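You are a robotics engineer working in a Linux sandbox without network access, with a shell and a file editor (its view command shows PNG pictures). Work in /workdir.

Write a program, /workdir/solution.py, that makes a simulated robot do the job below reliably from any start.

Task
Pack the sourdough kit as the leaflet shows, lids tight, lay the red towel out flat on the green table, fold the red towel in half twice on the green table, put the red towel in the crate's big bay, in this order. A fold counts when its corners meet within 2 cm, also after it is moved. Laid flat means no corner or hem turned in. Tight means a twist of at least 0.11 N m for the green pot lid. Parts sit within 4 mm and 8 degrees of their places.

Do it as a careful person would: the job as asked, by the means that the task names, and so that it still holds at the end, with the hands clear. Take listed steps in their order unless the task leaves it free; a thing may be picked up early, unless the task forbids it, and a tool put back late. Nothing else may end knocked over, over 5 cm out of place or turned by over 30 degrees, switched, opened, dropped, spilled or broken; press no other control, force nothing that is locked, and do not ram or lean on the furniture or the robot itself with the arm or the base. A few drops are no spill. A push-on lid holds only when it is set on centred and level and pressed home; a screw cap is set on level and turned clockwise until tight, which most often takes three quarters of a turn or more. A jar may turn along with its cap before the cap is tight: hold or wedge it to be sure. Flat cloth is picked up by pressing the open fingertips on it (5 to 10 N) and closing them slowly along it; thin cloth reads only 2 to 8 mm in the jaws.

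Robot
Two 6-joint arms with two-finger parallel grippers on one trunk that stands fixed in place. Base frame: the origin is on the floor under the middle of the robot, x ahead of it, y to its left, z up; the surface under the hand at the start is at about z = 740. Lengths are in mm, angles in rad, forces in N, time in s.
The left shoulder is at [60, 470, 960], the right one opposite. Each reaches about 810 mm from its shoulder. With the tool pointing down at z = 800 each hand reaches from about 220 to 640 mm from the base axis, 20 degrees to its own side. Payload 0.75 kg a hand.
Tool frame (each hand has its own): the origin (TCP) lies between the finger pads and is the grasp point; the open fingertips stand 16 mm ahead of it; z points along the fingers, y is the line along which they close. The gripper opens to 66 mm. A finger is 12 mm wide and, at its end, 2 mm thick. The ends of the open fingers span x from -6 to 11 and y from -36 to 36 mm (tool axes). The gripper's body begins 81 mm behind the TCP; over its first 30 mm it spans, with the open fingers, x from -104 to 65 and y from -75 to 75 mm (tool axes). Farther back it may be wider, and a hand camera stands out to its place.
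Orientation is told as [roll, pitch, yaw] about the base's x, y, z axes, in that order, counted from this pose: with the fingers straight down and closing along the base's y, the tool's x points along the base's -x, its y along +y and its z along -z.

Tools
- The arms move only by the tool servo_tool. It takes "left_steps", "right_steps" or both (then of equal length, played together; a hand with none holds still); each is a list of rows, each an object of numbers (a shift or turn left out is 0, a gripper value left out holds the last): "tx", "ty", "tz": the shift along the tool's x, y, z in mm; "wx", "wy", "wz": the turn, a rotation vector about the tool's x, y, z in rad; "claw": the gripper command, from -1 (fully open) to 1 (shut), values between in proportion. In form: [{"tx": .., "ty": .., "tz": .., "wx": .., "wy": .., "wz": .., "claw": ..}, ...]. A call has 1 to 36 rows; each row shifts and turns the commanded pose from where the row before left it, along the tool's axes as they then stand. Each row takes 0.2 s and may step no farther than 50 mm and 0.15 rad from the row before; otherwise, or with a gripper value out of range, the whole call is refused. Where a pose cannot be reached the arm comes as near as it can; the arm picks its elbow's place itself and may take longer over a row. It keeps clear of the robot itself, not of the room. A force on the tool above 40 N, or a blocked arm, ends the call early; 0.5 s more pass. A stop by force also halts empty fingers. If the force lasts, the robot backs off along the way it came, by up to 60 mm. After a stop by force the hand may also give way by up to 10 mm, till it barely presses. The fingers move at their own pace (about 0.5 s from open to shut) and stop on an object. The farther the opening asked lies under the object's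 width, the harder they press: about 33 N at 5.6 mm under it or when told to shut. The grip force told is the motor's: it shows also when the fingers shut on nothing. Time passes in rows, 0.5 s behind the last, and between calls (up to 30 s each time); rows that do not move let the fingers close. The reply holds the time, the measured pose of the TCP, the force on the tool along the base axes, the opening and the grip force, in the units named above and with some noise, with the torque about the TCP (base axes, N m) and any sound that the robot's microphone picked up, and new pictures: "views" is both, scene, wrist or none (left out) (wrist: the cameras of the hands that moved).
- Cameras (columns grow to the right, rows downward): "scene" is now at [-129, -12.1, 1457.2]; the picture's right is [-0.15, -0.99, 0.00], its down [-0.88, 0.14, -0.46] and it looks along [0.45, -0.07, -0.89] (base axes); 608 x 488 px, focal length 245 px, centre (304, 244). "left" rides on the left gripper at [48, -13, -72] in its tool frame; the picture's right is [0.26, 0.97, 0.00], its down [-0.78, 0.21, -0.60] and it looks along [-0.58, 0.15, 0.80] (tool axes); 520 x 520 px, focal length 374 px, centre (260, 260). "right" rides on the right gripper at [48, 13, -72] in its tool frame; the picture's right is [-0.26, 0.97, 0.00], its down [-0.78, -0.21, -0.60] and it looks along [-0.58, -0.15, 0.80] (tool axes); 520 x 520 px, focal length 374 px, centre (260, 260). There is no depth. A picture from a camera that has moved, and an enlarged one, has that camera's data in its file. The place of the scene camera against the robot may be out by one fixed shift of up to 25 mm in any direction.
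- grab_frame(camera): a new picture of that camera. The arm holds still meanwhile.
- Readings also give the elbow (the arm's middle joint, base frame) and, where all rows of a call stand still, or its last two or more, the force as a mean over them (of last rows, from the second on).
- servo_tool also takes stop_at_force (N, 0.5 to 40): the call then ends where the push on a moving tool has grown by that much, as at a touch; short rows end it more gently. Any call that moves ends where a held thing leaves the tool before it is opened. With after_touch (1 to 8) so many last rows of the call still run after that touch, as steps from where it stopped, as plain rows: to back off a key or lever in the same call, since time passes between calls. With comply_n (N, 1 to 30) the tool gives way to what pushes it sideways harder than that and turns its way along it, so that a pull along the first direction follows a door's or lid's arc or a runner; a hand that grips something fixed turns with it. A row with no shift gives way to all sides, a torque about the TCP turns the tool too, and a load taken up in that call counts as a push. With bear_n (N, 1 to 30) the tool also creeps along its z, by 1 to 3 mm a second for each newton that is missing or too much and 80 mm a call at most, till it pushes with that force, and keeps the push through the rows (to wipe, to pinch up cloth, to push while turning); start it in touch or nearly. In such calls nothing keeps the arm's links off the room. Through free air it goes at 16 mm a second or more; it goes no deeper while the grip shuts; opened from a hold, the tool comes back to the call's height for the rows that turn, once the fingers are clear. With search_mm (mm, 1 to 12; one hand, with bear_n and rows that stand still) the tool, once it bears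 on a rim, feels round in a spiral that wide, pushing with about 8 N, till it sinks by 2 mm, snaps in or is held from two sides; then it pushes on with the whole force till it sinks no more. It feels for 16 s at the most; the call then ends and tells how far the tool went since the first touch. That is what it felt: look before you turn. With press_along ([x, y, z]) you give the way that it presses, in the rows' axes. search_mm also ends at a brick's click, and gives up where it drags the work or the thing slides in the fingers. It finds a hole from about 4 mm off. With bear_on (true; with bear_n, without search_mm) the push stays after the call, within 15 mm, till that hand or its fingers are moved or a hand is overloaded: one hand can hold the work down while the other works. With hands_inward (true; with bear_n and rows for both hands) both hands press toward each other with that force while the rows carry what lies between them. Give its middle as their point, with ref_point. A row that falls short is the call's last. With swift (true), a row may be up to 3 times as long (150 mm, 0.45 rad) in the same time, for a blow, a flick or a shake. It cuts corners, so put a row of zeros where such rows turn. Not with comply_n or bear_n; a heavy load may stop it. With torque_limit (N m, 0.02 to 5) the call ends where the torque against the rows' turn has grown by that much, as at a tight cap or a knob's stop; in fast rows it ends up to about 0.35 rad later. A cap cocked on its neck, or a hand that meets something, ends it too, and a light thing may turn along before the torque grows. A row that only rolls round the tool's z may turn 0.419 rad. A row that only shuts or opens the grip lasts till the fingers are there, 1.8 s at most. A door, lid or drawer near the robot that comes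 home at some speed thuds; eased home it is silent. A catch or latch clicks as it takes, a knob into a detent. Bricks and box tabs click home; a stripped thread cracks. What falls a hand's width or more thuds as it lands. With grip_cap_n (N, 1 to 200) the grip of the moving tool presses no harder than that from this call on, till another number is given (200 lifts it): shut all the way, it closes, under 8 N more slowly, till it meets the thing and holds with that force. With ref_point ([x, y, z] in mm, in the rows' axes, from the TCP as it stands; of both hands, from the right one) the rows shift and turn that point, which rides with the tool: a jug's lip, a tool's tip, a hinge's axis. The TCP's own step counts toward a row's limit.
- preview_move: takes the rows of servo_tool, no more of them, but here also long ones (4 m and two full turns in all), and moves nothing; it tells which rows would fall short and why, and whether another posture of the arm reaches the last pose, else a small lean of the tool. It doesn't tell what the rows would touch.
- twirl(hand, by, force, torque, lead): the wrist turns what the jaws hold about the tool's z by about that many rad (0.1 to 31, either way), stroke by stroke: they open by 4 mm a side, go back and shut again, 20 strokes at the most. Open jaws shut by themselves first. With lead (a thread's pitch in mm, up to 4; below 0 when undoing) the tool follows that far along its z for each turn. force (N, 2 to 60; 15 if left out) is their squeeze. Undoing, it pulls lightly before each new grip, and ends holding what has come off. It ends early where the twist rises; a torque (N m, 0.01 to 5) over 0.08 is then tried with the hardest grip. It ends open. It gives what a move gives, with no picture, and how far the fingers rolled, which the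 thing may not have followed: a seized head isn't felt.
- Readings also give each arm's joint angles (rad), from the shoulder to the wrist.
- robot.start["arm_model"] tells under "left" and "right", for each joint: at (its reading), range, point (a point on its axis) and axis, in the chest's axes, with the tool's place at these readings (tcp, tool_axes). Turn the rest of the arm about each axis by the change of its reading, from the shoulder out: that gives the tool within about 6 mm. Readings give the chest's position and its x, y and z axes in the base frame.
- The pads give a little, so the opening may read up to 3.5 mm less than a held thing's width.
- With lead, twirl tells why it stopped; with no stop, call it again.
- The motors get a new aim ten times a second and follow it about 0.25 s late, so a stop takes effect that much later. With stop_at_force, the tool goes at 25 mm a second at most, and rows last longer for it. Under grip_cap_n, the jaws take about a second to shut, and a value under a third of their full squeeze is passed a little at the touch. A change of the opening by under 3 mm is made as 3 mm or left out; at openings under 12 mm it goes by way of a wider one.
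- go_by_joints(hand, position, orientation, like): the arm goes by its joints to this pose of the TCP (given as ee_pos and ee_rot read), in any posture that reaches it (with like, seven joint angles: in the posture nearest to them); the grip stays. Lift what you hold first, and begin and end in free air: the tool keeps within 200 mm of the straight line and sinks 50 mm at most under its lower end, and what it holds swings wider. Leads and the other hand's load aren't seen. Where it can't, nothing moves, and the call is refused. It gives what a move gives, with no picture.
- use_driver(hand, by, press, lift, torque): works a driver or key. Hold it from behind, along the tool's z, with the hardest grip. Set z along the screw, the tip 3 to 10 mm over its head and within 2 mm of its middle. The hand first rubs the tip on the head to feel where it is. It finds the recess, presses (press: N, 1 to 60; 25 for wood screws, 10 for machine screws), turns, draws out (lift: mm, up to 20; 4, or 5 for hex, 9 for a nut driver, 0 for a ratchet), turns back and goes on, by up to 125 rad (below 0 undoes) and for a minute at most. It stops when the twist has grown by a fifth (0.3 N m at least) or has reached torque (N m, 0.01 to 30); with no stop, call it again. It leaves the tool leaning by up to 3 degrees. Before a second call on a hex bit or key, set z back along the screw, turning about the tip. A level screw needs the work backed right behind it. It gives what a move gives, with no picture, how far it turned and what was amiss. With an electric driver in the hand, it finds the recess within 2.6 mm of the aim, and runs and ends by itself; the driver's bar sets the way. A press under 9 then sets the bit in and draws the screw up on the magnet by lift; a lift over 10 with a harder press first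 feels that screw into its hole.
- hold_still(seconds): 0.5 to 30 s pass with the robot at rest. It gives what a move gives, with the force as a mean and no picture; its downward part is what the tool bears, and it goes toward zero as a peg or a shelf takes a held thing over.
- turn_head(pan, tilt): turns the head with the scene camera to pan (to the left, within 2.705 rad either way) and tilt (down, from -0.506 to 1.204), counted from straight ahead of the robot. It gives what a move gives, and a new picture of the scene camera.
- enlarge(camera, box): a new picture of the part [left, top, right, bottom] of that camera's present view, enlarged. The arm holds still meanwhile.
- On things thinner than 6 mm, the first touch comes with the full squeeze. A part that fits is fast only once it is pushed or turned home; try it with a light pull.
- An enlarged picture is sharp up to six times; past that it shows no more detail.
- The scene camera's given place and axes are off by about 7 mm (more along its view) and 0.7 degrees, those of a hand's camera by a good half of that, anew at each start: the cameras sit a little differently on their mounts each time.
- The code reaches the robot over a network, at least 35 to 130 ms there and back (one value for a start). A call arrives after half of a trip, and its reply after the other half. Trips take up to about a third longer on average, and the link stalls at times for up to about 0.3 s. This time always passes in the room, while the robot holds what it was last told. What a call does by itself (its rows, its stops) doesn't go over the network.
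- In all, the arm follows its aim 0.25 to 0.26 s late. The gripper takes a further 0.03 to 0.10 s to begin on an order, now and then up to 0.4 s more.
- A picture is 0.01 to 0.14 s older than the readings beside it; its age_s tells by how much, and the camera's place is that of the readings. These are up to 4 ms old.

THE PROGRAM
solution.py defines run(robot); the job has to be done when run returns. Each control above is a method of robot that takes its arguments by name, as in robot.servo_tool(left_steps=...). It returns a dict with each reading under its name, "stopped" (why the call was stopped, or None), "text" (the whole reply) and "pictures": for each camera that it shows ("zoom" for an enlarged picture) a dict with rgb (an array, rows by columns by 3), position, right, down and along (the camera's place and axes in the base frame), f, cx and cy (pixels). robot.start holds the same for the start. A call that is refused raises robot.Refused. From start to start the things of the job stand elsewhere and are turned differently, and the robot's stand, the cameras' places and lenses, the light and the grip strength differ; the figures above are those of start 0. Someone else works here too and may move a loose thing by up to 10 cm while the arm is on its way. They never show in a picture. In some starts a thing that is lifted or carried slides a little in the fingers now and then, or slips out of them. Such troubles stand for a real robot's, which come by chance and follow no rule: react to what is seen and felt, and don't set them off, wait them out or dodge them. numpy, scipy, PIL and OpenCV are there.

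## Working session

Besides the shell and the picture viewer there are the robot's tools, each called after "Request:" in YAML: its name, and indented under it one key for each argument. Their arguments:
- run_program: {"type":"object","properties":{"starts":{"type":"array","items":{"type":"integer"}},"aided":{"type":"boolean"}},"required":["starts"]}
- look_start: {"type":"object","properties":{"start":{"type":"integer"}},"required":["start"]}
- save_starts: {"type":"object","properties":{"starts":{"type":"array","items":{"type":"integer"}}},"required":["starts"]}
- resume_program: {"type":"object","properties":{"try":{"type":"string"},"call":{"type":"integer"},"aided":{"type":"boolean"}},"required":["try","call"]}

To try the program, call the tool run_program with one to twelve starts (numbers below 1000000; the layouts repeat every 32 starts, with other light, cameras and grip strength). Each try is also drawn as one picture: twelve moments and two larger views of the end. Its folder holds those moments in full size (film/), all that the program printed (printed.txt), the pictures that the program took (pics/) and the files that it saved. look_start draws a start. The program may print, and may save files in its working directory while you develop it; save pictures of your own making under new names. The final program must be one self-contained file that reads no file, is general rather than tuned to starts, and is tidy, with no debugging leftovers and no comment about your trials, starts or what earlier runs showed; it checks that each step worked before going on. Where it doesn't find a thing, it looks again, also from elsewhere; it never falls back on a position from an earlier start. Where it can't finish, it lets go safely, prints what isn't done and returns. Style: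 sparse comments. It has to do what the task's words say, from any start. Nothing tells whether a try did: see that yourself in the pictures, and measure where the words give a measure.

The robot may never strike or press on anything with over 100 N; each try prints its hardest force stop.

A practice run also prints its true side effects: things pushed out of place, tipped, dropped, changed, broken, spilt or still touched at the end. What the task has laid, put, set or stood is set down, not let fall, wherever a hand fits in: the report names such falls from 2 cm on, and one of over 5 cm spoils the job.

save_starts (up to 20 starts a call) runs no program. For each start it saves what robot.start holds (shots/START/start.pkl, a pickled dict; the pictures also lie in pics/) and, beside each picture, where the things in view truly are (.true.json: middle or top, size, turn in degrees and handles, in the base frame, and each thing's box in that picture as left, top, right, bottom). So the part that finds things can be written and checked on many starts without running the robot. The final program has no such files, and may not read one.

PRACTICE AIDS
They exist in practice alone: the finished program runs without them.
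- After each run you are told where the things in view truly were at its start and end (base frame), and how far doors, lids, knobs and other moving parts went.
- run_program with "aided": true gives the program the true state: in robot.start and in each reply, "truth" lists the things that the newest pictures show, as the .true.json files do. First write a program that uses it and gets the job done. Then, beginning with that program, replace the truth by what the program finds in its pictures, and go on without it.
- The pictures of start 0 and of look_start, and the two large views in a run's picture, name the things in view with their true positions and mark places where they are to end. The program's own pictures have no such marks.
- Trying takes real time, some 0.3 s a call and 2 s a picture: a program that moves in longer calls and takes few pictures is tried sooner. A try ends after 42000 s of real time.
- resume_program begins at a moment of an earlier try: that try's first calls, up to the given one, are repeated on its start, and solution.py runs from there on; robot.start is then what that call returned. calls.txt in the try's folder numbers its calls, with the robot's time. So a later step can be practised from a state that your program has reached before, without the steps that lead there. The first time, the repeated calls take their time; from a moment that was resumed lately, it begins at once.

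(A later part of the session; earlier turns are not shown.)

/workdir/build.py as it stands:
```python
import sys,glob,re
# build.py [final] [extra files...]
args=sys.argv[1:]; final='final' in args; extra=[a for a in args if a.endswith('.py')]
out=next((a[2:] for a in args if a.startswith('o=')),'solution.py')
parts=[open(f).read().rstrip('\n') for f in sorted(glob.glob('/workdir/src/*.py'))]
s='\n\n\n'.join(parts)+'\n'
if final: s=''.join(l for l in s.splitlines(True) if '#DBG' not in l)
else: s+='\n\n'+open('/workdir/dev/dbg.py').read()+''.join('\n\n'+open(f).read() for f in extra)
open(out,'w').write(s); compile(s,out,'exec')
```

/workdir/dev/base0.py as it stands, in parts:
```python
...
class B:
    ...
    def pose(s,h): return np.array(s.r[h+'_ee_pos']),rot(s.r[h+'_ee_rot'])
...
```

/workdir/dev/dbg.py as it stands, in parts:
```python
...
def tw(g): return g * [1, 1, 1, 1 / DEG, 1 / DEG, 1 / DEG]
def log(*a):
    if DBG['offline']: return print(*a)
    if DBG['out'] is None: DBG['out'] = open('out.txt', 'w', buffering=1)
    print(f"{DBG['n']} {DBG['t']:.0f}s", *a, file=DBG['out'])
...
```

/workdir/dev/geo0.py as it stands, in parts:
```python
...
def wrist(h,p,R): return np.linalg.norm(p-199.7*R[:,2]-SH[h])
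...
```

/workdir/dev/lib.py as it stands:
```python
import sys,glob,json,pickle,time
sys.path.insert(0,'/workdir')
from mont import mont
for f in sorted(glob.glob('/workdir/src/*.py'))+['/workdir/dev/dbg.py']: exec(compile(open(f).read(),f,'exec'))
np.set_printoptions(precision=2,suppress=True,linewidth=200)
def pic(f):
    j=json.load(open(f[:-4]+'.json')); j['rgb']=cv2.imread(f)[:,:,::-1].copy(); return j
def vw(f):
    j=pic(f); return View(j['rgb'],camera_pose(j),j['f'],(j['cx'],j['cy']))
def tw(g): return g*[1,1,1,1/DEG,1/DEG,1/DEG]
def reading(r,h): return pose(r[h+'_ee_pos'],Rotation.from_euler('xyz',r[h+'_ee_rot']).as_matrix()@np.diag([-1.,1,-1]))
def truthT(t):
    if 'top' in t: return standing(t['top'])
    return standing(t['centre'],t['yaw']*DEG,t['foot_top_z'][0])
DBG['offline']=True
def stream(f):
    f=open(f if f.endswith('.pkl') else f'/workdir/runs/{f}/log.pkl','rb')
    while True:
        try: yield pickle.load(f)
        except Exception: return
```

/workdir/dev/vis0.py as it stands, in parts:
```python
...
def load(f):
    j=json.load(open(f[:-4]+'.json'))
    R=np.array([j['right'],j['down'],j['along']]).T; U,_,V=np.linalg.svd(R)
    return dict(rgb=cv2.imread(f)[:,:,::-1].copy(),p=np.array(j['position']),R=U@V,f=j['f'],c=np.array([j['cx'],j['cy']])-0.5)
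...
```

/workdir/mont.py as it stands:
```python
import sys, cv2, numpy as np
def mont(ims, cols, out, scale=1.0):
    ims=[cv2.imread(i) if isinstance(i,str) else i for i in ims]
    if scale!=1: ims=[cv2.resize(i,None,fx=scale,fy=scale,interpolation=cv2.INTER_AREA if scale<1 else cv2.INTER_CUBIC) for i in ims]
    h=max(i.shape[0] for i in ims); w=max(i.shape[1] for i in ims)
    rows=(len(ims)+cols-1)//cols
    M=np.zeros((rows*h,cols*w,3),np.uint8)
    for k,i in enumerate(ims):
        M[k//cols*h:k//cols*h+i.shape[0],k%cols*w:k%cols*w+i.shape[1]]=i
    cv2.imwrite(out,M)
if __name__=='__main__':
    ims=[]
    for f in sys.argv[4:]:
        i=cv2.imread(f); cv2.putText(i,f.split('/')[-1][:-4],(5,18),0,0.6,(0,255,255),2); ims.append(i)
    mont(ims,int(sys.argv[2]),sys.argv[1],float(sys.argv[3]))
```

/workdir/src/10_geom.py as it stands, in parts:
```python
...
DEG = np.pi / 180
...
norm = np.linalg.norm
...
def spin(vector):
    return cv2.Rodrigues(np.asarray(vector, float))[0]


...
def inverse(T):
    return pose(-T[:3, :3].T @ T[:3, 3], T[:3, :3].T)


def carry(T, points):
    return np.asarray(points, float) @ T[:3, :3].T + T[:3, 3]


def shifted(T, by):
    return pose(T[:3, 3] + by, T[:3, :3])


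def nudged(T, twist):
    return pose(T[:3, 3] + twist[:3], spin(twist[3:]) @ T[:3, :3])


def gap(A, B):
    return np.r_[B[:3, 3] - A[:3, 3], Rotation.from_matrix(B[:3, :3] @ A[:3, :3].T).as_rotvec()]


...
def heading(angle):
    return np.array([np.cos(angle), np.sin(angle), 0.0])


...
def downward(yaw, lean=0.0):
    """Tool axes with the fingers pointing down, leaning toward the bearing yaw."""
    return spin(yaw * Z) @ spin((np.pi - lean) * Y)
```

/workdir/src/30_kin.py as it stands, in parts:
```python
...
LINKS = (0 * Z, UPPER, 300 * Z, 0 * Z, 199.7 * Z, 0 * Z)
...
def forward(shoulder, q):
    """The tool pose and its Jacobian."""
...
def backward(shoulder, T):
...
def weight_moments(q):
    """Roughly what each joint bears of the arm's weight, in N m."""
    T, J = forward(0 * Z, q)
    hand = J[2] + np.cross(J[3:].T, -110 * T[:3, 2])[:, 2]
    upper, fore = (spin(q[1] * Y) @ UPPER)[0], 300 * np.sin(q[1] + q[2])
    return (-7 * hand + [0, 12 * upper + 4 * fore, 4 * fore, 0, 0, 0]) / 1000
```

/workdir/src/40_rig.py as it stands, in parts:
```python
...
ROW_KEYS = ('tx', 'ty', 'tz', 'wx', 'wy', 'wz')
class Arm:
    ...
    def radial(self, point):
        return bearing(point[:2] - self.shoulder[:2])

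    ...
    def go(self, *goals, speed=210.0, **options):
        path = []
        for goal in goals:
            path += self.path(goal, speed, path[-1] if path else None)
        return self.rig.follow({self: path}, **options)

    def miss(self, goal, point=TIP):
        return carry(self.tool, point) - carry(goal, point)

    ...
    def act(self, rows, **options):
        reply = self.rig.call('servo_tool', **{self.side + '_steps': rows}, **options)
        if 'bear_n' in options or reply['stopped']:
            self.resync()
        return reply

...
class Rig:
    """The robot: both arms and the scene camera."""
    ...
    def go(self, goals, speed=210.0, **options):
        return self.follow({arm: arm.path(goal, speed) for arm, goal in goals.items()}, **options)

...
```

```bash
cd /workdir && grep -v "  find" runs/010_start6/out.txt | cut -c1-200 | grep -A6 "hop blue pot"; cat > dev/t11.py <<'EOF'
exec(open('/workdir/dev/lib.py').read())
L=list(stream('010_start6'))
for i,(n,k,r,t) in enumerate(L,1):
    if 97<=i<=102 and 'right_ee_pos' in r:
        print(i,n,r.get('time_s'),r.get('right_ee_pos'),r.get('right_ee_rot'),r.get('right_ft_force'),r.get('right_grip_width'),r['right_joint angles'],[(t['centre'],t['tilt']) for t in r['truth'] if 'salt' in t['name']], [np.round([x.get(q,0) for q in ROW_KEYS[:3]],1).tolist() for x in k.get('right_steps',[])][-8:])
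EOF
python3 dev/t11.py; python3 mont.py v/a.png 3 0.8 runs/010_start6/d0099_right.jpg runs/010_start2/d0119_right.jpg runs/010_start2/d0156_right.jpg
```

```text
95 139s hop blue pot [ 644.3 -167.9  740. ] right lean 20 to None cost 14
99 149s   sight right [ 0.1 -0.1 -0.7  0.  -0.2 -0. ] chi 5.6 held 0.00 {'blue pot': 0.5, 'table': 0.7}
99 149s   TRUE blue pot [629.0, -165.0, 762.0] tilt 0 yaw 86.0 est-true [ 0.3 -1.7 -0.2] tilt 0.0 yaw -0.0 {}
100 151s TROUBLE the fingers do not pass the blue pot
111 162s hop yellow lid [521.9 365.1 740. ] left lean 0 to [332.  40. 740.] cost 37
114 170s   sight left [ 0.5  0.6 -0.4  0.  -0.   0.1] chi 2.7 held 0.00 {'green lid': 0.8, 'yellow lid': 0.9, 'table': 0.6}
114 170s   TRUE yellow lid [507.0, 366.0, 747.0] tilt 0 yaw 88.0 est-true [1.4 0.5 0.3] tilt 0.0 yaw 0.0 {}
97 servo_tool 147.6 [631.0, -160.0, 827.5] [0.028, -0.33, 0.487] [-4.5, -1.5, 1.6] 56.8 [0.489, 1.035, 0.0, 0.688, 0.031, 1.089, -0.014] [([629.0, -165.0, 762.0], 0)] [[-29.0, 20.0, 16.5], [-29.5, 18.7, 17.4], [-29.5, 17.5, 18.4], [-17.7, 9.7, 11.6], [-5.9, 3.1, 4.0], [10.3, -0.1, 22.3], [-0.0, -0.0, 0.0], [0.0, 0.0, 0.0]]
98 servo_tool 149.0 [628.1, -167.9, 805.1] [0.028, -0.323, 0.496] [2.5, 1.0, -0.4] 56.8 [0.478, 1.033, 0.0, 0.768, 0.038, 1.019, -0.037] [([629.0, -165.0, 762.0], 0)] [[-0.6, -10.3, -6.9], [10.6, 0.1, 18.7], [0.0, 0.0, 0.0], [-0.0, 0.0, 0.0]]
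100 servo_tool 151.2 [628.6, -166.0, 788.0] [0.024, -0.342, 0.496] [-3.9, -3.8, 1.3] 56.8 [0.482, 1.047, 0.0, 0.801, 0.037, 0.953, -0.035] [([629.0, -165.0, 762.0], 0)] [[-9.6, 5.4, -19.1], [12.0, 0.1, 21.2], [4.0, 0.1, 12.0], [2.4, 0.0, 7.2], [0.8, 0.0, 2.4], [0.0, 0.0, 0.0]]
101 servo_tool 152.7 [628.6, -166.0, 788.0] [0.024, -0.342, 0.496] [-4.8, -1.6, 2.2] 56.8 [0.482, 1.047, 0.0, 0.801, 0.037, 0.953, -0.035] [([629.0, -165.0, 762.0], 0)] []
102 servo_tool 154.1 [628.6, -166.0, 788.0] [0.024, -0.342, 0.496] [-4.5, -2.2, 2.5] 56.8 [0.482, 1.047, 0.0, 0.801, 0.037, 0.953, -0.035] [([629.0, -165.0, 762.0], 0)] []
```

View /workdir/v/a.png

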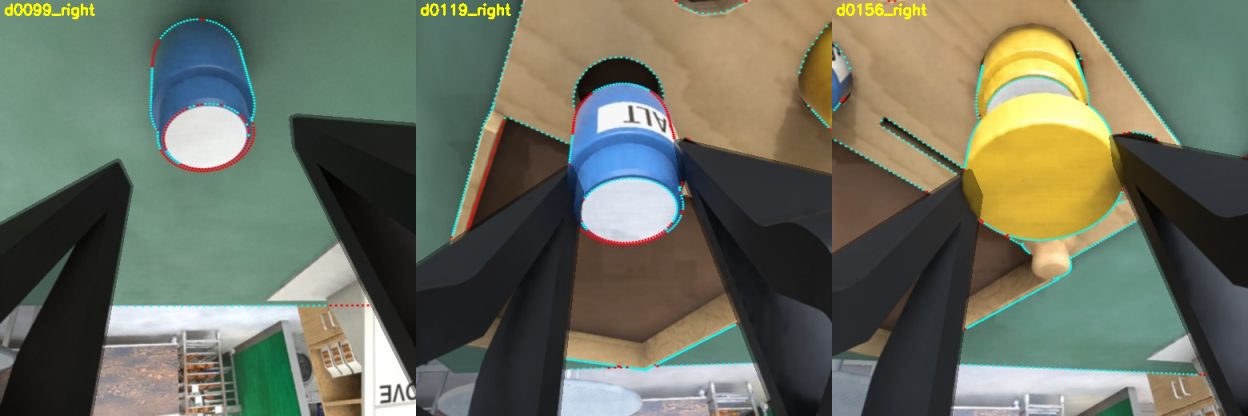

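```bash
cd /workdir && cat > dev/t12.py <<'EOF'
exec(open('/workdir/dev/lib.py').read())
from scipy.optimize import least_squares
def segments(run,side):
    L=list(stream(run)); sh=np.array([60,470 if side=='left' else -470,960.])
    s=int(run.split('start')[1]); st=pickle.load(open(f'/workdir/shots/{s}/start.pkl','rb'))
    C=pose(st[side+'_ee_pos'],downward(0)); known=False; out=[]
    for i,(n,k,r,t) in enumerate(L,1):
        if n!='servo_tool' or side+'_steps' not in k: continue
        Cs=[]
        for row in k[side+'_steps']:
            C=C@nudged(pose(),np.array([row.get(x,0) for x in ROW_KEYS])); Cs.append(C)
        bad=bool(r['stopped']) or 'bear_n' in k or any('out of reach' in x for x in r)
        if bad: break
        moving=any(abs(row.get('tx',0))>1e-6 for row in k[side+'_steps'])
        if moving: out.append((i,Cs,backward(sh,reading(r,side)),reading(r,side)[2,3]))
    return sh,out
def fit(run,side,show=False):
    sh,S=segments(run,side)
    base=[[(backward(sh,C)) for C in Cs] for i,Cs,q,z in S]
    Ji=[[np.linalg.inv(forward(sh,q)[1])[:,:3] for q in b] for b in base]
    W=[[weight_moments(q) for q in b] for b in base]
    def res(p,full=False):
        q=None; R=[];D=[]
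        for (i,Cs,qr,z),b,ji,w in zip(S,base,Ji,W):
            for qc,j,l in zip(b,ji,w):
                eq=qc+j@p[:3]+np.r_[0,p[3]*l[1]+p[5],p[4]*l[2]+p[6],p[15]*l[3],p[15]*l[4],0]/1000
                f=(np.abs(p[7:13])+np.r_[0,p[13]*abs(l[1]),p[14]*abs(l[2]),0,0,0])/1000
                q=eq if q is None else np.clip(q,eq-f,eq+f)
            R.append(1000*(q-qr)); D.append((i,1000*(qr-eq),l[1],qr[2]))
        R=np.array(R)
        return (R,D) if full else np.r_[R.ravel(),.3*p[5:7],.3*p[:3],p[14],.3*(p[4]-p[3])]
    r=least_squares(res,[0,0,0,2.9,2.9,0,0,4,3.6,7,2.2,1.8,5,1.15,0,2.9],loss='soft_l1',f_scale=2,diff_step=None,max_nfev=40)
    R,D=res(r.x,True)
    print(run,side,len(S),'c0',r.x[:3],'sag',r.x[3:7],r.x[15].round(1),'f',r.x[7:13],r.x[13:15],'rms',np.sqrt((R**2).mean(0)))
    if show:
        for a,d in zip(R,D): print(d[0],a.round(0),d[1].round(0),round(d[2],1),round(d[3],2))
if __name__=='__main__':
  np.set_printoptions(precision=1)
  for run in ('008_start2','008_start3','008_start6','008_start12','010_start2','010_start12'): fit(run,'right')
  for run in ('010_start2','010_start12'): fit(run,'left')
  fit('010_start6','left',True)
EOF
OMP_NUM_THREADS=1 python3 dev/t12.py; python3 - <<'EOF'
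exec(open('/workdir/dev/lib.py').read())
L=list(stream('010_start6'))
print(L[96][2]['text'][:1500])
EOF
```

```text
008_start2 right 31 c0 [ 0.6  0.  10.8] sag [  2.    6.5  15.1 -18.9] -4.0 f [ 6.2  5.  19.3  1.   0.8  6.6] [ 1.  -3.1] rms [3.3 2.5 4.2 2.1 3.9 3.9]
008_start3 right 31 c0 [2.6 0.7 6.8] sag [ 3.4  0.9 -2.3  3.8] 0.1 f [6.4 4.4 6.4 2.9 2.3 5.6] [1.4 1. ] rms [2.6 2.4 3.6 2.6 3.5 3.4]
008_start6 right 31 c0 [ 0.8 -0.1  7.1] sag [ 1.5  2.  13.  -1.9] 3.4 f [ 5.7  0.  10.   2.8  2.   5. ] [ 1.7 -0.6] rms [3.9 2.  4.7 3.  3.7 4.9]
008_start12 right 27 c0 [1.4 0.1 7.8] sag [2.9 1.6 1.1 2.5] 22.7 f [5.  1.1 5.7 1.1 1.4 2.7] [1.7 1. ] rms [3.  2.2 2.5 3.1 3.  4.8]
010_start2 right 49 c0 [2.4 0.1 9.2] sag [2.9 2.4 2.8 0.4] 21.8 f [9.6 3.1 1.  1.7 1.  5.3] [1.5 1.3] rms [4.8 4.4 5.4 2.6 4.5 3.7]
010_start12 right 15 c0 [1.3 0.  7.2] sag [3.3 1.  0.1 4.3] 11.1 f [5.6 3.6 8.  1.7 2.7 3. ] [ 1.5 -0. ] rms [3.3 3.6 4.8 3.9 3.3 5.6]
010_start2 left 36 c0 [ 1.4 -0.6  7.6] sag [ 2.5  3.4  3.4 -0.5] 44.2 f [3.8 3.7 5.4 1.4 0.6 2.5] [1.7 0.2] rms [4.1 3.7 6.  2.9 4.4 4.7]
010_start12 left 30 c0 [ 1.  -1.7  9.2] sag [ 2.6  3.5  3.  -3.8] 6.9 f [ 4.7 -0.   9.9  0.7  2.3  2.2] [ 2.  -1.4] rms [2.7 2.6 5.  4.8 4.7 4.9]
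010_start6 left 37 c0 [ 0.8 -1.8  8.1] sag [  3.   12.4   2.2 -24.8] -0.6 f [4.  0.6 2.9 8.4 0.  6.3] [2.  0.9] rms [4.9 3.7 6.9 8.9 4.9 5.8]
1 [-3. -7. 13. -1. -9.  3.] [  7.  14. -19.  -0.   9.   3.] 2.8 2.04
11 [-9. -5. 10. -2. -4. -1.] [13. -7. -5. -7.  4.  7.] 5.2 1.54
14 [ -6.   1.   5.  12.  -6. -12.] [  2. -13. -10.  -4.   6.   5.] 5.6 1.69
17 [-11.   2.   7.  19. -10. -21.] [ 15.   5. -12. -27.  10.  27.] 3.1 2.35
20 [-5.  2.  3. 15. -2. -0.] [  9. -14.   2.  -6.   2.   7.] 5.7 1.67
25 [-5.  2. -6.  1. -1. -2.] [  1. -20.   0.  -9.   1.  -2.] 8.6 0.94
27 [-5.  4. -1.  0. -1. -2.] [  7. -22.  -4.  -8.   1.   8.] 8.7 0.94
28 [-6.  3. -2.  4.  2. -2.] [ 10. -21.  -3.  -9.  -2.   9.] 8.7 0.95
31 [-4.  4.  3.  5. -3. -9.] [  2.  14.   3. -11.   3.   3.] 8.7 0.94
32 [-3.  4. -3. 13.  2. -8.] [  7. -18.  -2. -12.  -2.   9.] 6.6 1.76
34 [ -0.  12. -10.  15.   4. -11.] [  4. -26.   5. -23.  -4.  17.] 6.6 1.77
36 [ -3.   6.   2.  17.  -5. -11.] [  7.   7.   3. -10.   5.   4.] 6.4 1.76
37 [-1. -1. -1.  8.  1. -2.] [-3. -5.  6.  1. -1. -4.] 2.7 2.1
49 [-2.  1. -6.  3. -4.  2.] [-2.  5. 12.  3.  4. -2.] 2.5 1.98
60 [ 2. -2. -5. 13.  7.  0.] [  2. -16.  -1.  -5.  -7.  -4.] 8.5 0.96
62 [  3.   4. -14.   8.  10.  -0.] [  1. -22.   8.  -7. -10.   6.] 8.6 1.0
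65 [ 3.  2. -9. 17.  6. -0.] [-5. 17. 15. -8. -6. -4.] 8.6 0.98
66 [ 5. -4.  5. 11. -5.  3.] [ -1.  -8. -10. -19.   5.   4.] 6.5 1.77
68 [  6.  -2.   6.  10. -11.   8.] [ -2. -12. -11.  -1.  11. -15.] 6.6 1.77
70 [ 6. -2.  4.  5.  1.  0.] [-2. 15.  2. -6. -1. -2.] 6.4 1.76
71 [ 9. -2. -0.  3. -1.  6.] [-13.  -4.   6.   5.   1. -12.] 2.7 2.08
102 [ 2.  0. -5.  3.  0.  1.] [-6.  6. 10.  5. -0. -3.] 2.6 1.96
113 [ -0.   0. -14.   2.   4.   3.] [  4. -15.  18. -10.  -4.   4.] 6.9 1.63
115 [ 5. -4. -8.  5. -3. -4.] [ -1. -11.   3.  -7.   3.  -2.] 7.0 1.62
116 [ 8. -4. -6.  4.  2.  4.] [-12.  15.   1.  -7.  -2.   2.] 6.9 1.62
119 [ 8. -0. -9.  2.  9.  7.] [-12.  15.  14.  -5.  -9. -13.] 6.9 1.62
120 [ 3. -4.  8.  4. -1. -2.] [  0. -12. -13. -10.   1.  -3.] 7.4 1.4
122 [ 2.  1.  1.  3.  1. -2.] [  2. -17.   4.  -9.  -1.   8.] 7.6 1.39
124 [ 2.  4.  2.  4.  3. -4.] [  2.  11.   4. -11.  -3.   7.] 7.4 1.38
125 [ -1.   4. -10.   2.   5.  -2.] [ -3. -10.  15.   1.  -5.  -4.] 2.7 2.1
153 [ 1. -1. -0.  0.  7. -3.] [  3. -17.  -5.  -9.  -7.  -2.] 8.8 0.68
155 [ 3. -2.  2.  4.  3. -3.] [ -0. -16.  -7.  -5.  -3.   5.] 8.8 0.69
158 [ 2. -1.  8.  5. -1.  1.] [ -6.  19. -11. -12.   1.  -4.] 8.8 0.68
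159 [ 2. -4.  5.  8.  2. -2.] [  2.  -3. -10. -15.  -2.   8.] 7.5 1.39
161 [ 7. -4.  5. 15. -0. -2.] [-11. -12.   1.  -7.   0.  -4.] 7.7 1.34
163 [ 7. -2. 10. 14. -3. -2.] [ -5.  18.  -5. -15.   3.   7.] 7.5 1.32
164 [ 3.  1. -7. -1.  4. -2.] [-7. -7. 13.  1. -4. -4.] 2.7 2.09
time_s: 147.6
left_ee_pos: [278.9, 622.8, 998.8]
left_ee_rot: [-0.014, -0.014, -0.024]
left_ft_force: [-2.3, -3.7, -2.0]
left_mean force: [-3.08, -2.87, -2.53]
left_ft_torque: [0.09, -0.01, -0.02]
left_grip_width: 56.8
left_grip_force: 0.1
left_joint angles: [-0.623, -0.281, 0.0, 2.073, 0.019, 1.346, -0.653]
left_elbow: [38.9, 454.9, 1265.1]
right_ee_pos: [631.0, -160.0, 827.5]
right_ee_rot: [0.028, -0.33, 0.487]
right_ft_force: [-4.5, -1.5, 1.6]
right_mean force: [-6.87, -3.77, 1.2]
right_ft_torque: [-0.1, 0.1, -0.06]
right_grip_width: 56.8
right_grip_force: 0.1
right_joint angles: [0.489, 1.035, 0.0, 0.688, 0.031, 1.089, -0.014]
right_elbow: [315.2, -335.0, 1062.2]
right joints allow a turn about the tool's z of: [2.967, -2.967]
chest position: [0.2, -0.3, 960.0]
chest axes: [[1.0, 0.0, 0.0], [0.0, 1.0, 0.0], [0.0, 0.0, 1.0]]
head pan, tilt: [0.002, 0.848]
```

```bash
cd /workdir && cat > dev/x2.py <<'EOF'
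def run(robot):
    rig = Rig(robot)
    a = rig.right
    np.set_printoptions(precision=1, suppress=True)
    for P, lean in (([480, -380, 850], 0), ([630, -165, 850], 20)):
        T = pose(P, downward(a.radial(np.array(P)), lean * DEG))
        a.go(shifted(T, 50 * Z), T, rest=3)
        def rep(tag):
            log(tag, tw(gap(a.command, a.reading)), 1000 * (a.angles - backward(a.shoulder, a.command)))
        def play(Ts):
            rows = []
            for U in Ts:
                step = gap(pose(), inverse(a.command) @ U)
                a.command = a.command @ nudged(pose(), step)
                rows.append(dict(zip(ROW_KEYS, map(float, step))))
            a.act(rows)
        C = a.command.copy()
        rep('start')
        for k in range(4):
            play([shifted(C, z * Z) for z in (30, 40, 40, 25, 12, 4, 0, 0)]); rep('fast')
        for k in range(4):
            play([shifted(C, z * Z) for z in (30, 40, 40, 30, 20, 16, 12, 9, 6, 4, 2, 1, 0, 0)]); rep('slow')
        for k in range(4):
            play([shifted(C, z * Z) for z in (30, 40, 40, 20, 0, 0)]); rep('abrupt')
        q = backward(a.shoulder, C)
        d = backward(a.shoulder, shifted(C, 35 * Z)) - q + np.array([.02, 0, .03, .03, -.02, .03])
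        for k in range(4):
            play([forward(a.shoulder, q + s * d)[0] for s in (.7, 1, 1, .6, .3, .1, 0, 0)]); rep('all')
        for k in range(5):
            C = shifted(C, [.8, .6, 0]); q = backward(a.shoulder, C)
            play([forward(a.shoulder, q + s * d)[0] for s in (.7, 1, 1, .6, .3, .1, 0, 0)]); rep('all+')
        for k in range(6):
            C = shifted(C, -3 * Z); play([C]); rep('step')
        for k in range(3):
            C = shifted(C, -8 * Z); play([shifted(C, 4 * Z), C]); rep('step8')
EOF
python3 build.py dev/x2.py
```

```text
(no output)
```

Request:
run_program:
  starts: [2,6]

```text
start 2: the program ran to its end; ended at 121 s after 62 calls; force stops 0; side effects: none; picture: runs/011_start2/film.png
truly, at the start (base frame, mm): sourdough kit crate middle [601.0, -340.0, 758.0], turned -119.0 degrees; starter pot middle [514.0, 232.0, 771.0], turned 154.0 degrees; flour pot middle [348.0, 358.0, 768.0], turned -118.0 degrees; seed pot middle [606.0, 85.0, 765.0], turned -117.0 degrees; salt pot middle [610.0, 405.0, 762.0], turned -74.0 degrees; round flour brush middle [424.0, 236.0, 768.0], turned 0.0 degrees; small bowl scraper middle [533.0, 440.0, 776.0], turned -112.0 degrees; green pot lid middle [604.0, 278.0, 747.0], turned 161.0 degrees; yellow pot lid middle [488.0, 95.0, 747.0], turned -158.0 degrees; purple pot lid middle [507.0, 334.0, 747.0], turned -180.0 degrees; blue pot lid middle [320.0, 178.0, 747.0], turned -120.0 degrees; red towel middle [410.0, -37.0, 758.0], its own corners [[470.0, 22.0, 741.0], [540.0, -83.0, 752.0], [350.0, -58.0, 741.0], [351.0, 77.0, 741.0]], 29% lying open; green table top [600.0, -20.0, 740.0], turned -90.0 degrees; crate's big bay top [656.0, -370.0, 745.0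], turned -119.0 degrees; scraper rest middle [533.0, 440.0, 749.0], turned -112.0 degrees
truly, at the end (base frame, mm): sourdough kit crate middle [601.0, -340.0, 758.0], turned -119.0 degrees; starter pot middle [514.0, 232.0, 771.0], turned 154.0 degrees; flour pot middle [348.0, 358.0, 768.0], turned -118.0 degrees; seed pot middle [606.0, 85.0, 765.0], turned -117.0 degrees; salt pot middle [610.0, 405.0, 762.0], turned -74.0 degrees; round flour brush middle [424.0, 236.0, 768.0], turned 0.0 degrees; small bowl scraper middle [533.0, 440.0, 776.0], turned -112.0 degrees; green pot lid middle [604.0, 278.0, 747.0], turned 161.0 degrees; yellow pot lid middle [488.0, 95.0, 747.0], turned -158.0 degrees; purple pot lid middle [507.0, 334.0, 747.0], turned -180.0 degrees; blue pot lid middle [320.0, 178.0, 747.0], turned -120.0 degrees; red towel middle [410.0, -37.0, 758.0], its own corners [[470.0, 22.0, 741.0], [540.0, -83.0, 752.0], [350.0, -58.0, 741.0], [351.0, 77.0, 741.0]], 29% lying open; green table top [600.0, -20.0, 740.0], turned -90.0 degrees; crate's big bay top [656.0, -370.0, 745.0], turned -119.0 degrees; scraper rest middle [533.0, 440.0, 749.0], turned -112.0 degrees; sourdough kit leaflet middle [779.0, 267.0, 873.0], turned -91.0 degrees

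start 6: the program ran to its end; ended at 123 s after 62 calls; force stops 0; side effects: none; picture: runs/011_start6/film.png
truly, at the start (base frame, mm): sourdough kit crate middle [605.0, -438.0, 758.0], turned -94.0 degrees; starter pot middle [589.0, 24.0, 771.0], turned 26.0 degrees; flour pot middle [647.0, 241.0, 768.0], turned 140.0 degrees; seed pot middle [354.0, 149.0, 765.0], turned -134.0 degrees; salt pot middle [629.0, -165.0, 762.0], turned 86.0 degrees; round flour brush middle [582.0, 107.0, 768.0], turned -3.0 degrees; small bowl scraper middle [394.0, 300.0, 776.0], turned -69.0 degrees; green pot lid middle [635.0, 358.0, 747.0], turned 20.0 degrees; yellow pot lid middle [507.0, 366.0, 747.0], turned 88.0 degrees; purple pot lid middle [353.0, 400.0, 747.0], turned 120.0 degrees; blue pot lid middle [487.0, 67.0, 747.0], turned 38.0 degrees; red towel middle [413.0, -109.0, 756.0], its own corners [[455.0, -69.0, 741.0], [544.0, -143.0, 752.0], [350.0, -121.0, 741.0], [319.0, -6.0, 741.0]], 28% lying open; green table top [600.0, -120.0, 740.0], turned -90.0 degrees; crate's big bay top [667.0, -442.0, 745.0], turned -94.0 degrees
truly, at the end (base frame, mm): sourdough kit crate middle [605.0, -438.0, 758.0], turned -94.0 degrees; starter pot middle [589.0, 24.0, 771.0], turned 26.0 degrees; flour pot middle [647.0, 241.0, 768.0], turned 140.0 degrees; seed pot middle [354.0, 149.0, 765.0], turned -134.0 degrees; salt pot middle [629.0, -165.0, 762.0], turned 86.0 degrees; round flour brush middle [582.0, 107.0, 768.0], turned -3.0 degrees; small bowl scraper middle [394.0, 300.0, 776.0], turned -69.0 degrees; green pot lid middle [635.0, 358.0, 747.0], turned 20.0 degrees; yellow pot lid middle [507.0, 366.0, 747.0], turned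 88.0 degrees; purple pot lid middle [353.0, 400.0, 747.0], turned 120.0 degrees; blue pot lid middle [487.0, 67.0, 747.0], turned 38.0 degrees; red towel middle [413.0, -109.0, 756.0], its own corners [[455.0, -69.0, 741.0], [544.0, -143.0, 752.0], [350.0, -121.0, 741.0], [319.0, -6.0, 741.0]], 28% lying open; green table top [600.0, -120.0, 740.0], turned -90.0 degrees; crate's big bay top [667.0, -442.0, 745.0], turned -94.0 degrees; sourdough kit leaflet middle [815.0, 209.0, 873.0], turned -89.0 degrees
```

```bash
cd /workdir && ls runs | tail -3; paste <(cut -d' ' -f3- runs/011_start2/out.txt) <(cut -d' ' -f4- runs/011_start6/out.txt) | column -t -s $'\t'
```

```text
010_start6
011_start2
011_start6bash: column: command not found
```

```bash
cd /workdir && python3 - <<'EOF'
import re
A=open('runs/011_start2/out.txt').read().splitlines(); B=open('runs/011_start6/out.txt').read().splitlines()
def f(l):
    n=[float(x) for x in re.findall(r'-?\d+\.\d*',l)]
    return ' '.join('%5.1f'%x for x in n[:3])+' |'+' '.join('%3.0f'%x for x in n[6:])
for a,b in zip(A,B): print('%-7s'%a.split()[2],f(a),'   ||',f(b))
EOF
```

```text
start    -0.6   2.7  -5.8 |  6  14  -1   0  -6   2    ||  -1.2   2.1  -4.0 |  5  10  -2   2   1  -1
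fast      0.6   1.6  -4.1 |  3  14  -7   0   0  -1    ||  -1.5   2.1  -4.0 |  5  10  -0   2   1  -1
fast     -0.3   1.3  -3.9 |  3  12  -6   0   3  -1    ||  -0.7   1.8  -4.1 |  4  12  -4   2   2  -2
fast     -0.5   1.5  -2.9 |  4  10  -6   0   6  -1    ||  -1.2   1.7  -4.4 |  4  11  -1   2   0  -2
fast      0.0   1.6  -3.4 |  4  12  -8   0   5  -1    ||  -1.0   1.5  -5.4 |  3  14  -3   2   0  -3
slow      0.1   0.7  -5.4 |  2  17  -7  -1   2   0    ||  -0.9   1.5  -5.9 |  3  16  -4   2   1  -3
slow     -0.2   0.7  -4.8 |  2  16  -7  -1   5   1    ||  -0.5   1.6  -3.9 |  3  13  -6   2   6  -3
slow      0.1   0.7  -5.2 |  2  15  -6  -1   0   0    ||  -0.5   1.7  -4.0 |  3  12  -5   2   2  -3
slow      0.6   0.8  -4.9 |  2  17 -10  -1   5   0    ||  -1.1   1.3  -4.0 |  3  10  -2   2   1  -3
abrupt   -0.4   0.6  -6.0 |  2  15  -2  -1  -3   0    ||   0.7   0.9  -4.5 |  1  16  -9   2   3  -3
abrupt   -0.9   0.3  -5.2 |  2  12  -0  -1  -2  -0    ||  -0.3   0.7  -3.7 |  1  12  -5   2   3  -3
abrupt    0.6   0.7  -5.6 |  2  18  -7  -1  -0   0    ||   1.4   0.9  -3.0 |  1  15 -14   2   8  -3
abrupt    2.2   1.3  -4.5 |  2  20 -16   0   6  -2    ||  -0.5   0.6  -4.0 |  1  12  -4   2   2  -3
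all      -0.4   3.0  -5.6 |  6  18  -9   4   5   2    ||  -2.0   1.8  -4.8 |  3  12  -2   4   4   1
all      -1.4   4.5  -5.2 | 10  16  -7   1   6   7    ||  -1.4   3.0  -3.9 |  5  11  -4   6   4  -2
all      -0.2   4.0  -5.9 | 10  19  -9  -2   2  11    ||  -2.5   2.7  -5.0 |  6  13  -2   4   6   4
all      -2.9   2.7  -5.3 |  8  14  -2   0   7   2    ||  -0.8   1.6  -4.9 |  2  12  -0   4  -3  -4
all+     -3.5   2.8  -7.6 |  8  18  -1   1   6  -2    ||  -1.1   2.9  -5.6 |  5  14  -2   4  -2   1
all+     -1.9   3.3  -7.3 |  7  20  -4   4   3  -0    ||  -1.9   2.8  -4.9 |  6  12  -1   2   2  -1
all+     -3.5   2.0  -8.6 |  5  21  -2   4   7   1    ||  -3.0   2.3  -5.9 |  7  15  -2  -0   8   7
all+     -1.8   4.0  -6.5 |  9  21  -9   1  10   4    ||  -1.3   2.6  -5.2 |  5  14  -4   4   2  -2
all+     -1.5   3.8  -5.6 |  9  16  -6   0   4   5    ||  -0.5   2.6  -3.5 |  4  13  -8   4   7   0
step     -0.1   3.9  -5.4 |  9  18 -10   0   4   4    ||   0.1   2.8  -4.0 |  4  16 -11   4   7   0
step      0.5   4.1  -5.0 |  9  17 -10   0   0   5    ||  -0.4   2.6  -3.5 |  4  13  -9   4   8   0
step     -0.1   3.4  -5.2 |  8  17  -8   0   1   3    ||  -0.0   2.6  -3.1 |  4  14 -11   4  10  -0
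step     -0.5   3.2  -4.7 |  7  15  -6   0   2   3    ||  -0.6   2.5  -3.2 |  4  11  -6   4   5  -0
step     -0.1   3.4  -5.3 |  8  17  -8   0   1   3    ||  -0.8   2.6  -3.4 |  4  12  -7   4   7   0
step      0.3   3.4  -4.9 |  7  17 -11   0   3   3    ||  -1.1   2.3  -3.7 |  4  12  -6   4   6  -0
step8    -0.3   3.2  -5.0 |  7  15  -6   0  -1   3    ||  -1.3   2.4  -3.6 |  4  11  -5   4   6  -0
step8    -0.4   3.2  -4.5 |  7  14  -6   0   0   3    ||  -0.8   2.3  -3.5 |  4  11  -6   4   4  -1
step8    -0.9   3.1  -4.4 |  7  13  -4   0  -0   3    ||  -0.4   2.2  -3.5 |  3  14 -10   4   8  -1
start     0.4   0.2  -9.1 |  0  26 -23  -0  11  -2    ||   0.4  -2.1  -8.7 | -3  15  -2   0  -2  -3
fast     -0.6  -0.5 -11.5 | -0  21  -4  -0  -2  -3    ||   0.1  -1.0  -8.8 | -1  22 -17  -2  11  -1
fast      1.3   1.2  -9.5 |  1  35 -39  -1  18  -2    ||  -0.7  -1.5 -10.7 | -1  22 -12  -1   9  -4
fast      0.7   1.5 -10.9 |  2  39 -44   0  24  -1    ||  -0.3  -1.3 -10.7 | -1  23 -13  -1   7  -4
fast     -0.6   1.3 -13.1 |  3  38 -34  -1  20   0    ||  -1.6  -1.8 -11.8 | -2  20  -4   1   6  -7
slow      1.1   2.0 -10.0 |  2  40 -48  -1  25  -0    ||  -0.6  -1.2  -9.3 | -1  18  -8  -0   5  -6
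slow      0.2   1.5 -10.7 |  2  38 -44  -1  26  -0    ||  -1.3  -1.6 -10.8 | -1  19  -5   1   6  -7
slow     -1.3   0.8 -12.3 |  2  31 -25  -1  16   0    ||  -1.7  -1.8 -10.6 | -1  17  -2   1   6  -7
slow      0.1   1.3 -12.2 |  2  41 -44  -1  26  -0    ||  -1.3  -1.5 -10.2 | -1  16  -2  -1   3  -4
abrupt   -1.3   0.7 -15.1 |  2  39 -32  -1  21  -0    ||   0.1  -0.7  -9.0 | -1  26 -24  -1  16  -4
abrupt    0.2   1.5 -10.3 |  2  36 -39  -1  22  -0    ||  -0.8  -1.5 -12.1 | -1  25 -14  -1  10  -5
abrupt    1.0   1.9  -9.7 |  2  39 -47  -1  25  -0    ||  -2.6  -2.3 -15.9 | -1  23   2   1   2  -6
abrupt   -2.4   0.4 -17.1 |  3  40 -27  -2  20   0    ||  -3.7  -2.9 -17.4 | -1  19  14   1  -4  -6
all      -2.5   3.3 -15.7 |  5  39 -28   5  16  -2    ||  -4.9   2.7 -13.5 |  7  20   1   2   4   6
all      -3.2   4.4 -15.5 |  7  38 -28   4  16  -3    ||  -3.6   2.1 -11.1 |  6  18  -2  -1   3   6
all      -1.5   5.7 -11.3 |  7  40 -44   8  23  -2    ||  -3.5   2.2 -10.0 |  4  20 -10   6  11   2
all      -1.1   4.7 -11.0 |  6  41 -48   5  28   0    ||  -4.3   2.0 -12.3 |  5  18   1   3   3   4
all+     -3.1   3.2 -12.9 |  6  35 -32   1  24  -1    ||  -3.3   2.7  -9.6 |  4  18  -6   7   6  -2
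all+     -1.4   6.4 -11.5 | 10  44 -52  -0  27   3    ||  -3.0   2.7  -9.5 |  5  19 -10   4   8  -1
all+     -1.3   5.3 -10.9 |  9  44 -54  -2  31   3    ||  -5.9   2.3 -13.0 |  7  15   8   3   3   1
all+     -1.1   5.7 -10.7 |  7  40 -47   4  22   0    ||  -4.4   2.8 -11.5 |  6  16   4   3   0   0
all+     -0.8   4.9 -10.3 |  6  44 -56   4  31   1    ||  -4.9   2.1 -13.6 |  6  22  -4   3   9  -1
step     -0.6   5.0 -10.1 |  6  46 -60   4  33   1    ||  -4.4   2.3 -11.0 |  6  22 -13   3  17  -2
step     -0.3   5.0  -9.6 |  6  47 -65   4  36   1    ||  -3.9   2.8  -9.3 |  6  18 -10   4  12  -3
step     -1.6   4.1 -13.9 |  6  44 -46   5  24  -1    ||  -4.0   2.6 -11.0 |  5  21 -10   4  11  -3
step     -1.8   4.0 -12.4 |  6  42 -45   5  26  -1    ||  -3.7   2.7  -8.7 |  5  17  -8   4  10  -3
step     -2.6   3.8 -12.6 |  6  40 -42   3  28   2    ||  -4.1   2.4  -9.9 |  5  17  -6   5   9  -3
step     -2.5   3.7 -13.7 |  6  47 -53   3  36   2    ||  -4.1   2.4  -8.9 |  5  14  -2   5   6  -4
step8    -1.5   4.2 -10.6 |  6  38 -44   4  24   0    ||  -4.2   2.5  -8.8 |  5  14  -3   5   7  -3
step8    -1.1   4.4 -10.8 |  6  44 -55   4  32   0    ||  -4.4   2.3  -7.9 |  5  12  -2   5   8  -4
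step8    -1.3   4.2  -9.4 |  6  39 -49   4  29   0    ||  -4.6   2.3  -9.8 |  6  18  -9   3  13  -2
```

```bash
cd /workdir && cat > dev/x2.py <<'EOF'
def run(robot):
    rig = Rig(robot)
    a = rig.right
    rng = np.random.default_rng(int(rig.reply['right_ee_pos'][0] * 10))
    point = np.array([2.6, 0, 45.])
    def play(Ts):
        rows = []
        for U in Ts:
            step = gap(pose(), inverse(a.command) @ U)
            a.command = a.command @ nudged(pose(), step)
            rows.append(dict(zip(ROW_KEYS, map(float, step))))
        a.act(rows)
    for trial in range(12):
        for name, share, gain in (('A', 0, 1), ('B', 1, .7), ('C', .5, .9), ('D', .7, .6)):
            P = a.shoulder * (1, 1, 0) + rng.uniform(400, 570) * heading(rng.uniform(-.2, .5)) + 830 * Z
            T = pose(P, downward(a.radial(P) + rng.uniform(-1, 1), 0))
            a.go(shifted(T, 60 * Z), shifted(T, 18 * Z), rest=1)
            E = [a.miss(T, point)]
            for k, down in enumerate((2.5, 2.5, 2.5, 2.5, 2.5, 8)):
                e = -gain * E[-1] * (1, 1, 0) * (1 if k < 5 else .5)
                w = wrist(a.command); lever = carry(a.command, point) - w
                turn = share * np.cross(lever, e) / (lever @ lever)
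                U = pose(w + (1 - share) * e - down * Z, spin(turn) @ a.command[:3, :3]) @ pose(LINKS[4])
                play([U]); E.append(a.miss(T, point))
            log(name, ' '.join('%.2f' % norm(e[:2]) for e in E), '%.2f' % (norm(gap(T, a.tool)[3:5]) / DEG), '%.1f' % (E[-1][2] + 2.5))
EOF
python3 build.py dev/x2.py
```

```text
(no output)
```

Request:
run_program:
  starts: [2,6]
  aided: true

```text
start 2: the program ran to its end; ended at 357 s after 336 calls; force stops 0; side effects: none; picture: runs/012_start2/film.png
truly, at the start (base frame, mm): sourdough kit crate middle [601.0, -340.0, 758.0], turned -119.0 degrees; starter pot middle [514.0, 232.0, 771.0], turned 154.0 degrees; flour pot middle [348.0, 358.0, 768.0], turned -118.0 degrees; seed pot middle [606.0, 85.0, 765.0], turned -117.0 degrees; salt pot middle [610.0, 405.0, 762.0], turned -74.0 degrees; round flour brush middle [424.0, 236.0, 768.0], turned 0.0 degrees; small bowl scraper middle [533.0, 440.0, 776.0], turned -112.0 degrees; green pot lid middle [604.0, 278.0, 747.0], turned 161.0 degrees; yellow pot lid middle [488.0, 95.0, 747.0], turned -158.0 degrees; purple pot lid middle [507.0, 334.0, 747.0], turned -180.0 degrees; blue pot lid middle [320.0, 178.0, 747.0], turned -120.0 degrees; red towel middle [410.0, -37.0, 758.0], its own corners [[470.0, 22.0, 741.0], [540.0, -83.0, 752.0], [350.0, -58.0, 741.0], [351.0, 77.0, 741.0]], 29% lying open; green table top [600.0, -20.0, 740.0], turned -90.0 degrees; crate's big bay top [656.0, -370.0, 745.0], turned -119.0 degrees; scraper rest middle [533.0, 440.0, 749.0], turned -112.0 degrees
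truly, at the end (base frame, mm): sourdough kit crate middle [601.0, -340.0, 758.0], turned -119.0 degrees; starter pot middle [514.0, 232.0, 771.0], turned 154.0 degrees; flour pot middle [348.0, 358.0, 768.0], turned -118.0 degrees; seed pot middle [606.0, 85.0, 765.0], turned -117.0 degrees; salt pot middle [610.0, 405.0, 762.0], turned -74.0 degrees; round flour brush middle [424.0, 236.0, 768.0], turned 0.0 degrees; small bowl scraper middle [533.0, 440.0, 776.0], turned -112.0 degrees; green pot lid middle [604.0, 278.0, 747.0], turned 161.0 degrees; yellow pot lid middle [488.0, 95.0, 747.0], turned -158.0 degrees; purple pot lid middle [507.0, 334.0, 747.0], turned -180.0 degrees; blue pot lid middle [320.0, 178.0, 747.0], turned -120.0 degrees; red towel middle [410.0, -37.0, 758.0], its own corners [[470.0, 22.0, 741.0], [540.0, -83.0, 752.0], [350.0, -58.0, 741.0], [351.0, 77.0, 741.0]], 29% lying open; green table top [600.0, -20.0, 740.0], turned -90.0 degrees; crate's big bay top [656.0, -370.0, 745.0], turned -119.0 degrees; scraper rest middle [533.0, 440.0, 749.0], turned -112.0 degrees

start 6: the program ran to its end; ended at 376 s after 336 calls; force stops 0; side effects: none; picture: runs/012_start6/film.png
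truly, at the start (base frame, mm): sourdough kit crate middle [605.0, -438.0, 758.0], turned -94.0 degrees; starter pot middle [589.0, 24.0, 771.0], turned 26.0 degrees; flour pot middle [647.0, 241.0, 768.0], turned 140.0 degrees; seed pot middle [354.0, 149.0, 765.0], turned -134.0 degrees; salt pot middle [629.0, -165.0, 762.0], turned 86.0 degrees; round flour brush middle [582.0, 107.0, 768.0], turned -3.0 degrees; small bowl scraper middle [394.0, 300.0, 776.0], turned -69.0 degrees; green pot lid middle [635.0, 358.0, 747.0], turned 20.0 degrees; yellow pot lid middle [507.0, 366.0, 747.0], turned 88.0 degrees; purple pot lid middle [353.0, 400.0, 747.0], turned 120.0 degrees; blue pot lid middle [487.0, 67.0, 747.0], turned 38.0 degrees; red towel middle [413.0, -109.0, 756.0], its own corners [[455.0, -69.0, 741.0], [544.0, -143.0, 752.0], [350.0, -121.0, 741.0], [319.0, -6.0, 741.0]], 28% lying open; green table top [600.0, -120.0, 740.0], turned -90.0 degrees; crate's big bay top [667.0, -442.0, 745.0], turned -94.0 degrees
truly, at the end (base frame, mm): sourdough kit crate middle [605.0, -438.0, 758.0], turned -94.0 degrees; starter pot middle [589.0, 24.0, 771.0], turned 26.0 degrees; flour pot middle [647.0, 241.0, 768.0], turned 140.0 degrees; seed pot middle [354.0, 149.0, 765.0], turned -134.0 degrees; salt pot middle [629.0, -165.0, 762.0], turned 86.0 degrees; round flour brush middle [582.0, 107.0, 768.0], turned -3.0 degrees; small bowl scraper middle [394.0, 300.0, 776.0], turned -69.0 degrees; green pot lid middle [635.0, 358.0, 747.0], turned 20.0 degrees; yellow pot lid middle [507.0, 366.0, 747.0], turned 88.0 degrees; purple pot lid middle [353.0, 400.0, 747.0], turned 120.0 degrees; blue pot lid middle [487.0, 67.0, 747.0], turned 38.0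 degrees; red towel middle [413.0, -109.0, 756.0], its own corners [[455.0, -69.0, 741.0], [544.0, -143.0, 752.0], [350.0, -121.0, 741.0], [319.0, -6.0, 741.0]], 28% lying open; green table top [600.0, -120.0, 740.0], turned -90.0 degrees; crate's big bay top [667.0, -442.0, 745.0], turned -94.0 degrees
```

```bash
cd /workdir && python3 - <<'EOF'
import numpy as np,glob
np.set_printoptions(precision=2,suppress=True)
R={}
for f in glob.glob('runs/012_start*/out.txt'):
    for l in open(f):
        p=l.split()
        if p[2] in 'ABCD': R.setdefault(p[2],[]).append([float(x) for x in p[3:]])
for k,v in R.items():
    v=np.array(v); print(k,len(v),'rms',np.sqrt((v**2).mean(0)),'max',v.max(0), 'last<1.2',(v[:,6]<1.2).mean().round(2))
EOF
```

```text
A 24 rms [2.22 2.47 1.78 1.63 1.36 1.54 2.59 0.44 1.97] max [3.74 5.73 4.87 3.73 2.88 2.97 6.07 1.13 2.1 ] last<1.2 0.38
B 24 rms [2.73 2.03 1.05 1.09 1.34 1.29 1.18 0.61 1.51] max [6.65 5.24 1.95 2.48 3.12 2.57 2.21 1.15 3.3 ] last<1.2 0.58
C 24 rms [2.67 1.96 1.48 0.95 1.08 1.28 2.02 0.45 1.7 ] max [6.15 4.39 3.04 1.93 2.58 3.09 4.69 1.09 2.3 ] last<1.2 0.54
D 24 rms [2.04 1.62 1.17 1.2  1.05 0.95 0.99 0.47 1.28] max [3.84 3.02 2.21 2.46 2.35 1.76 2.13 0.98 1.5 ] last<1.2 0.83
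```

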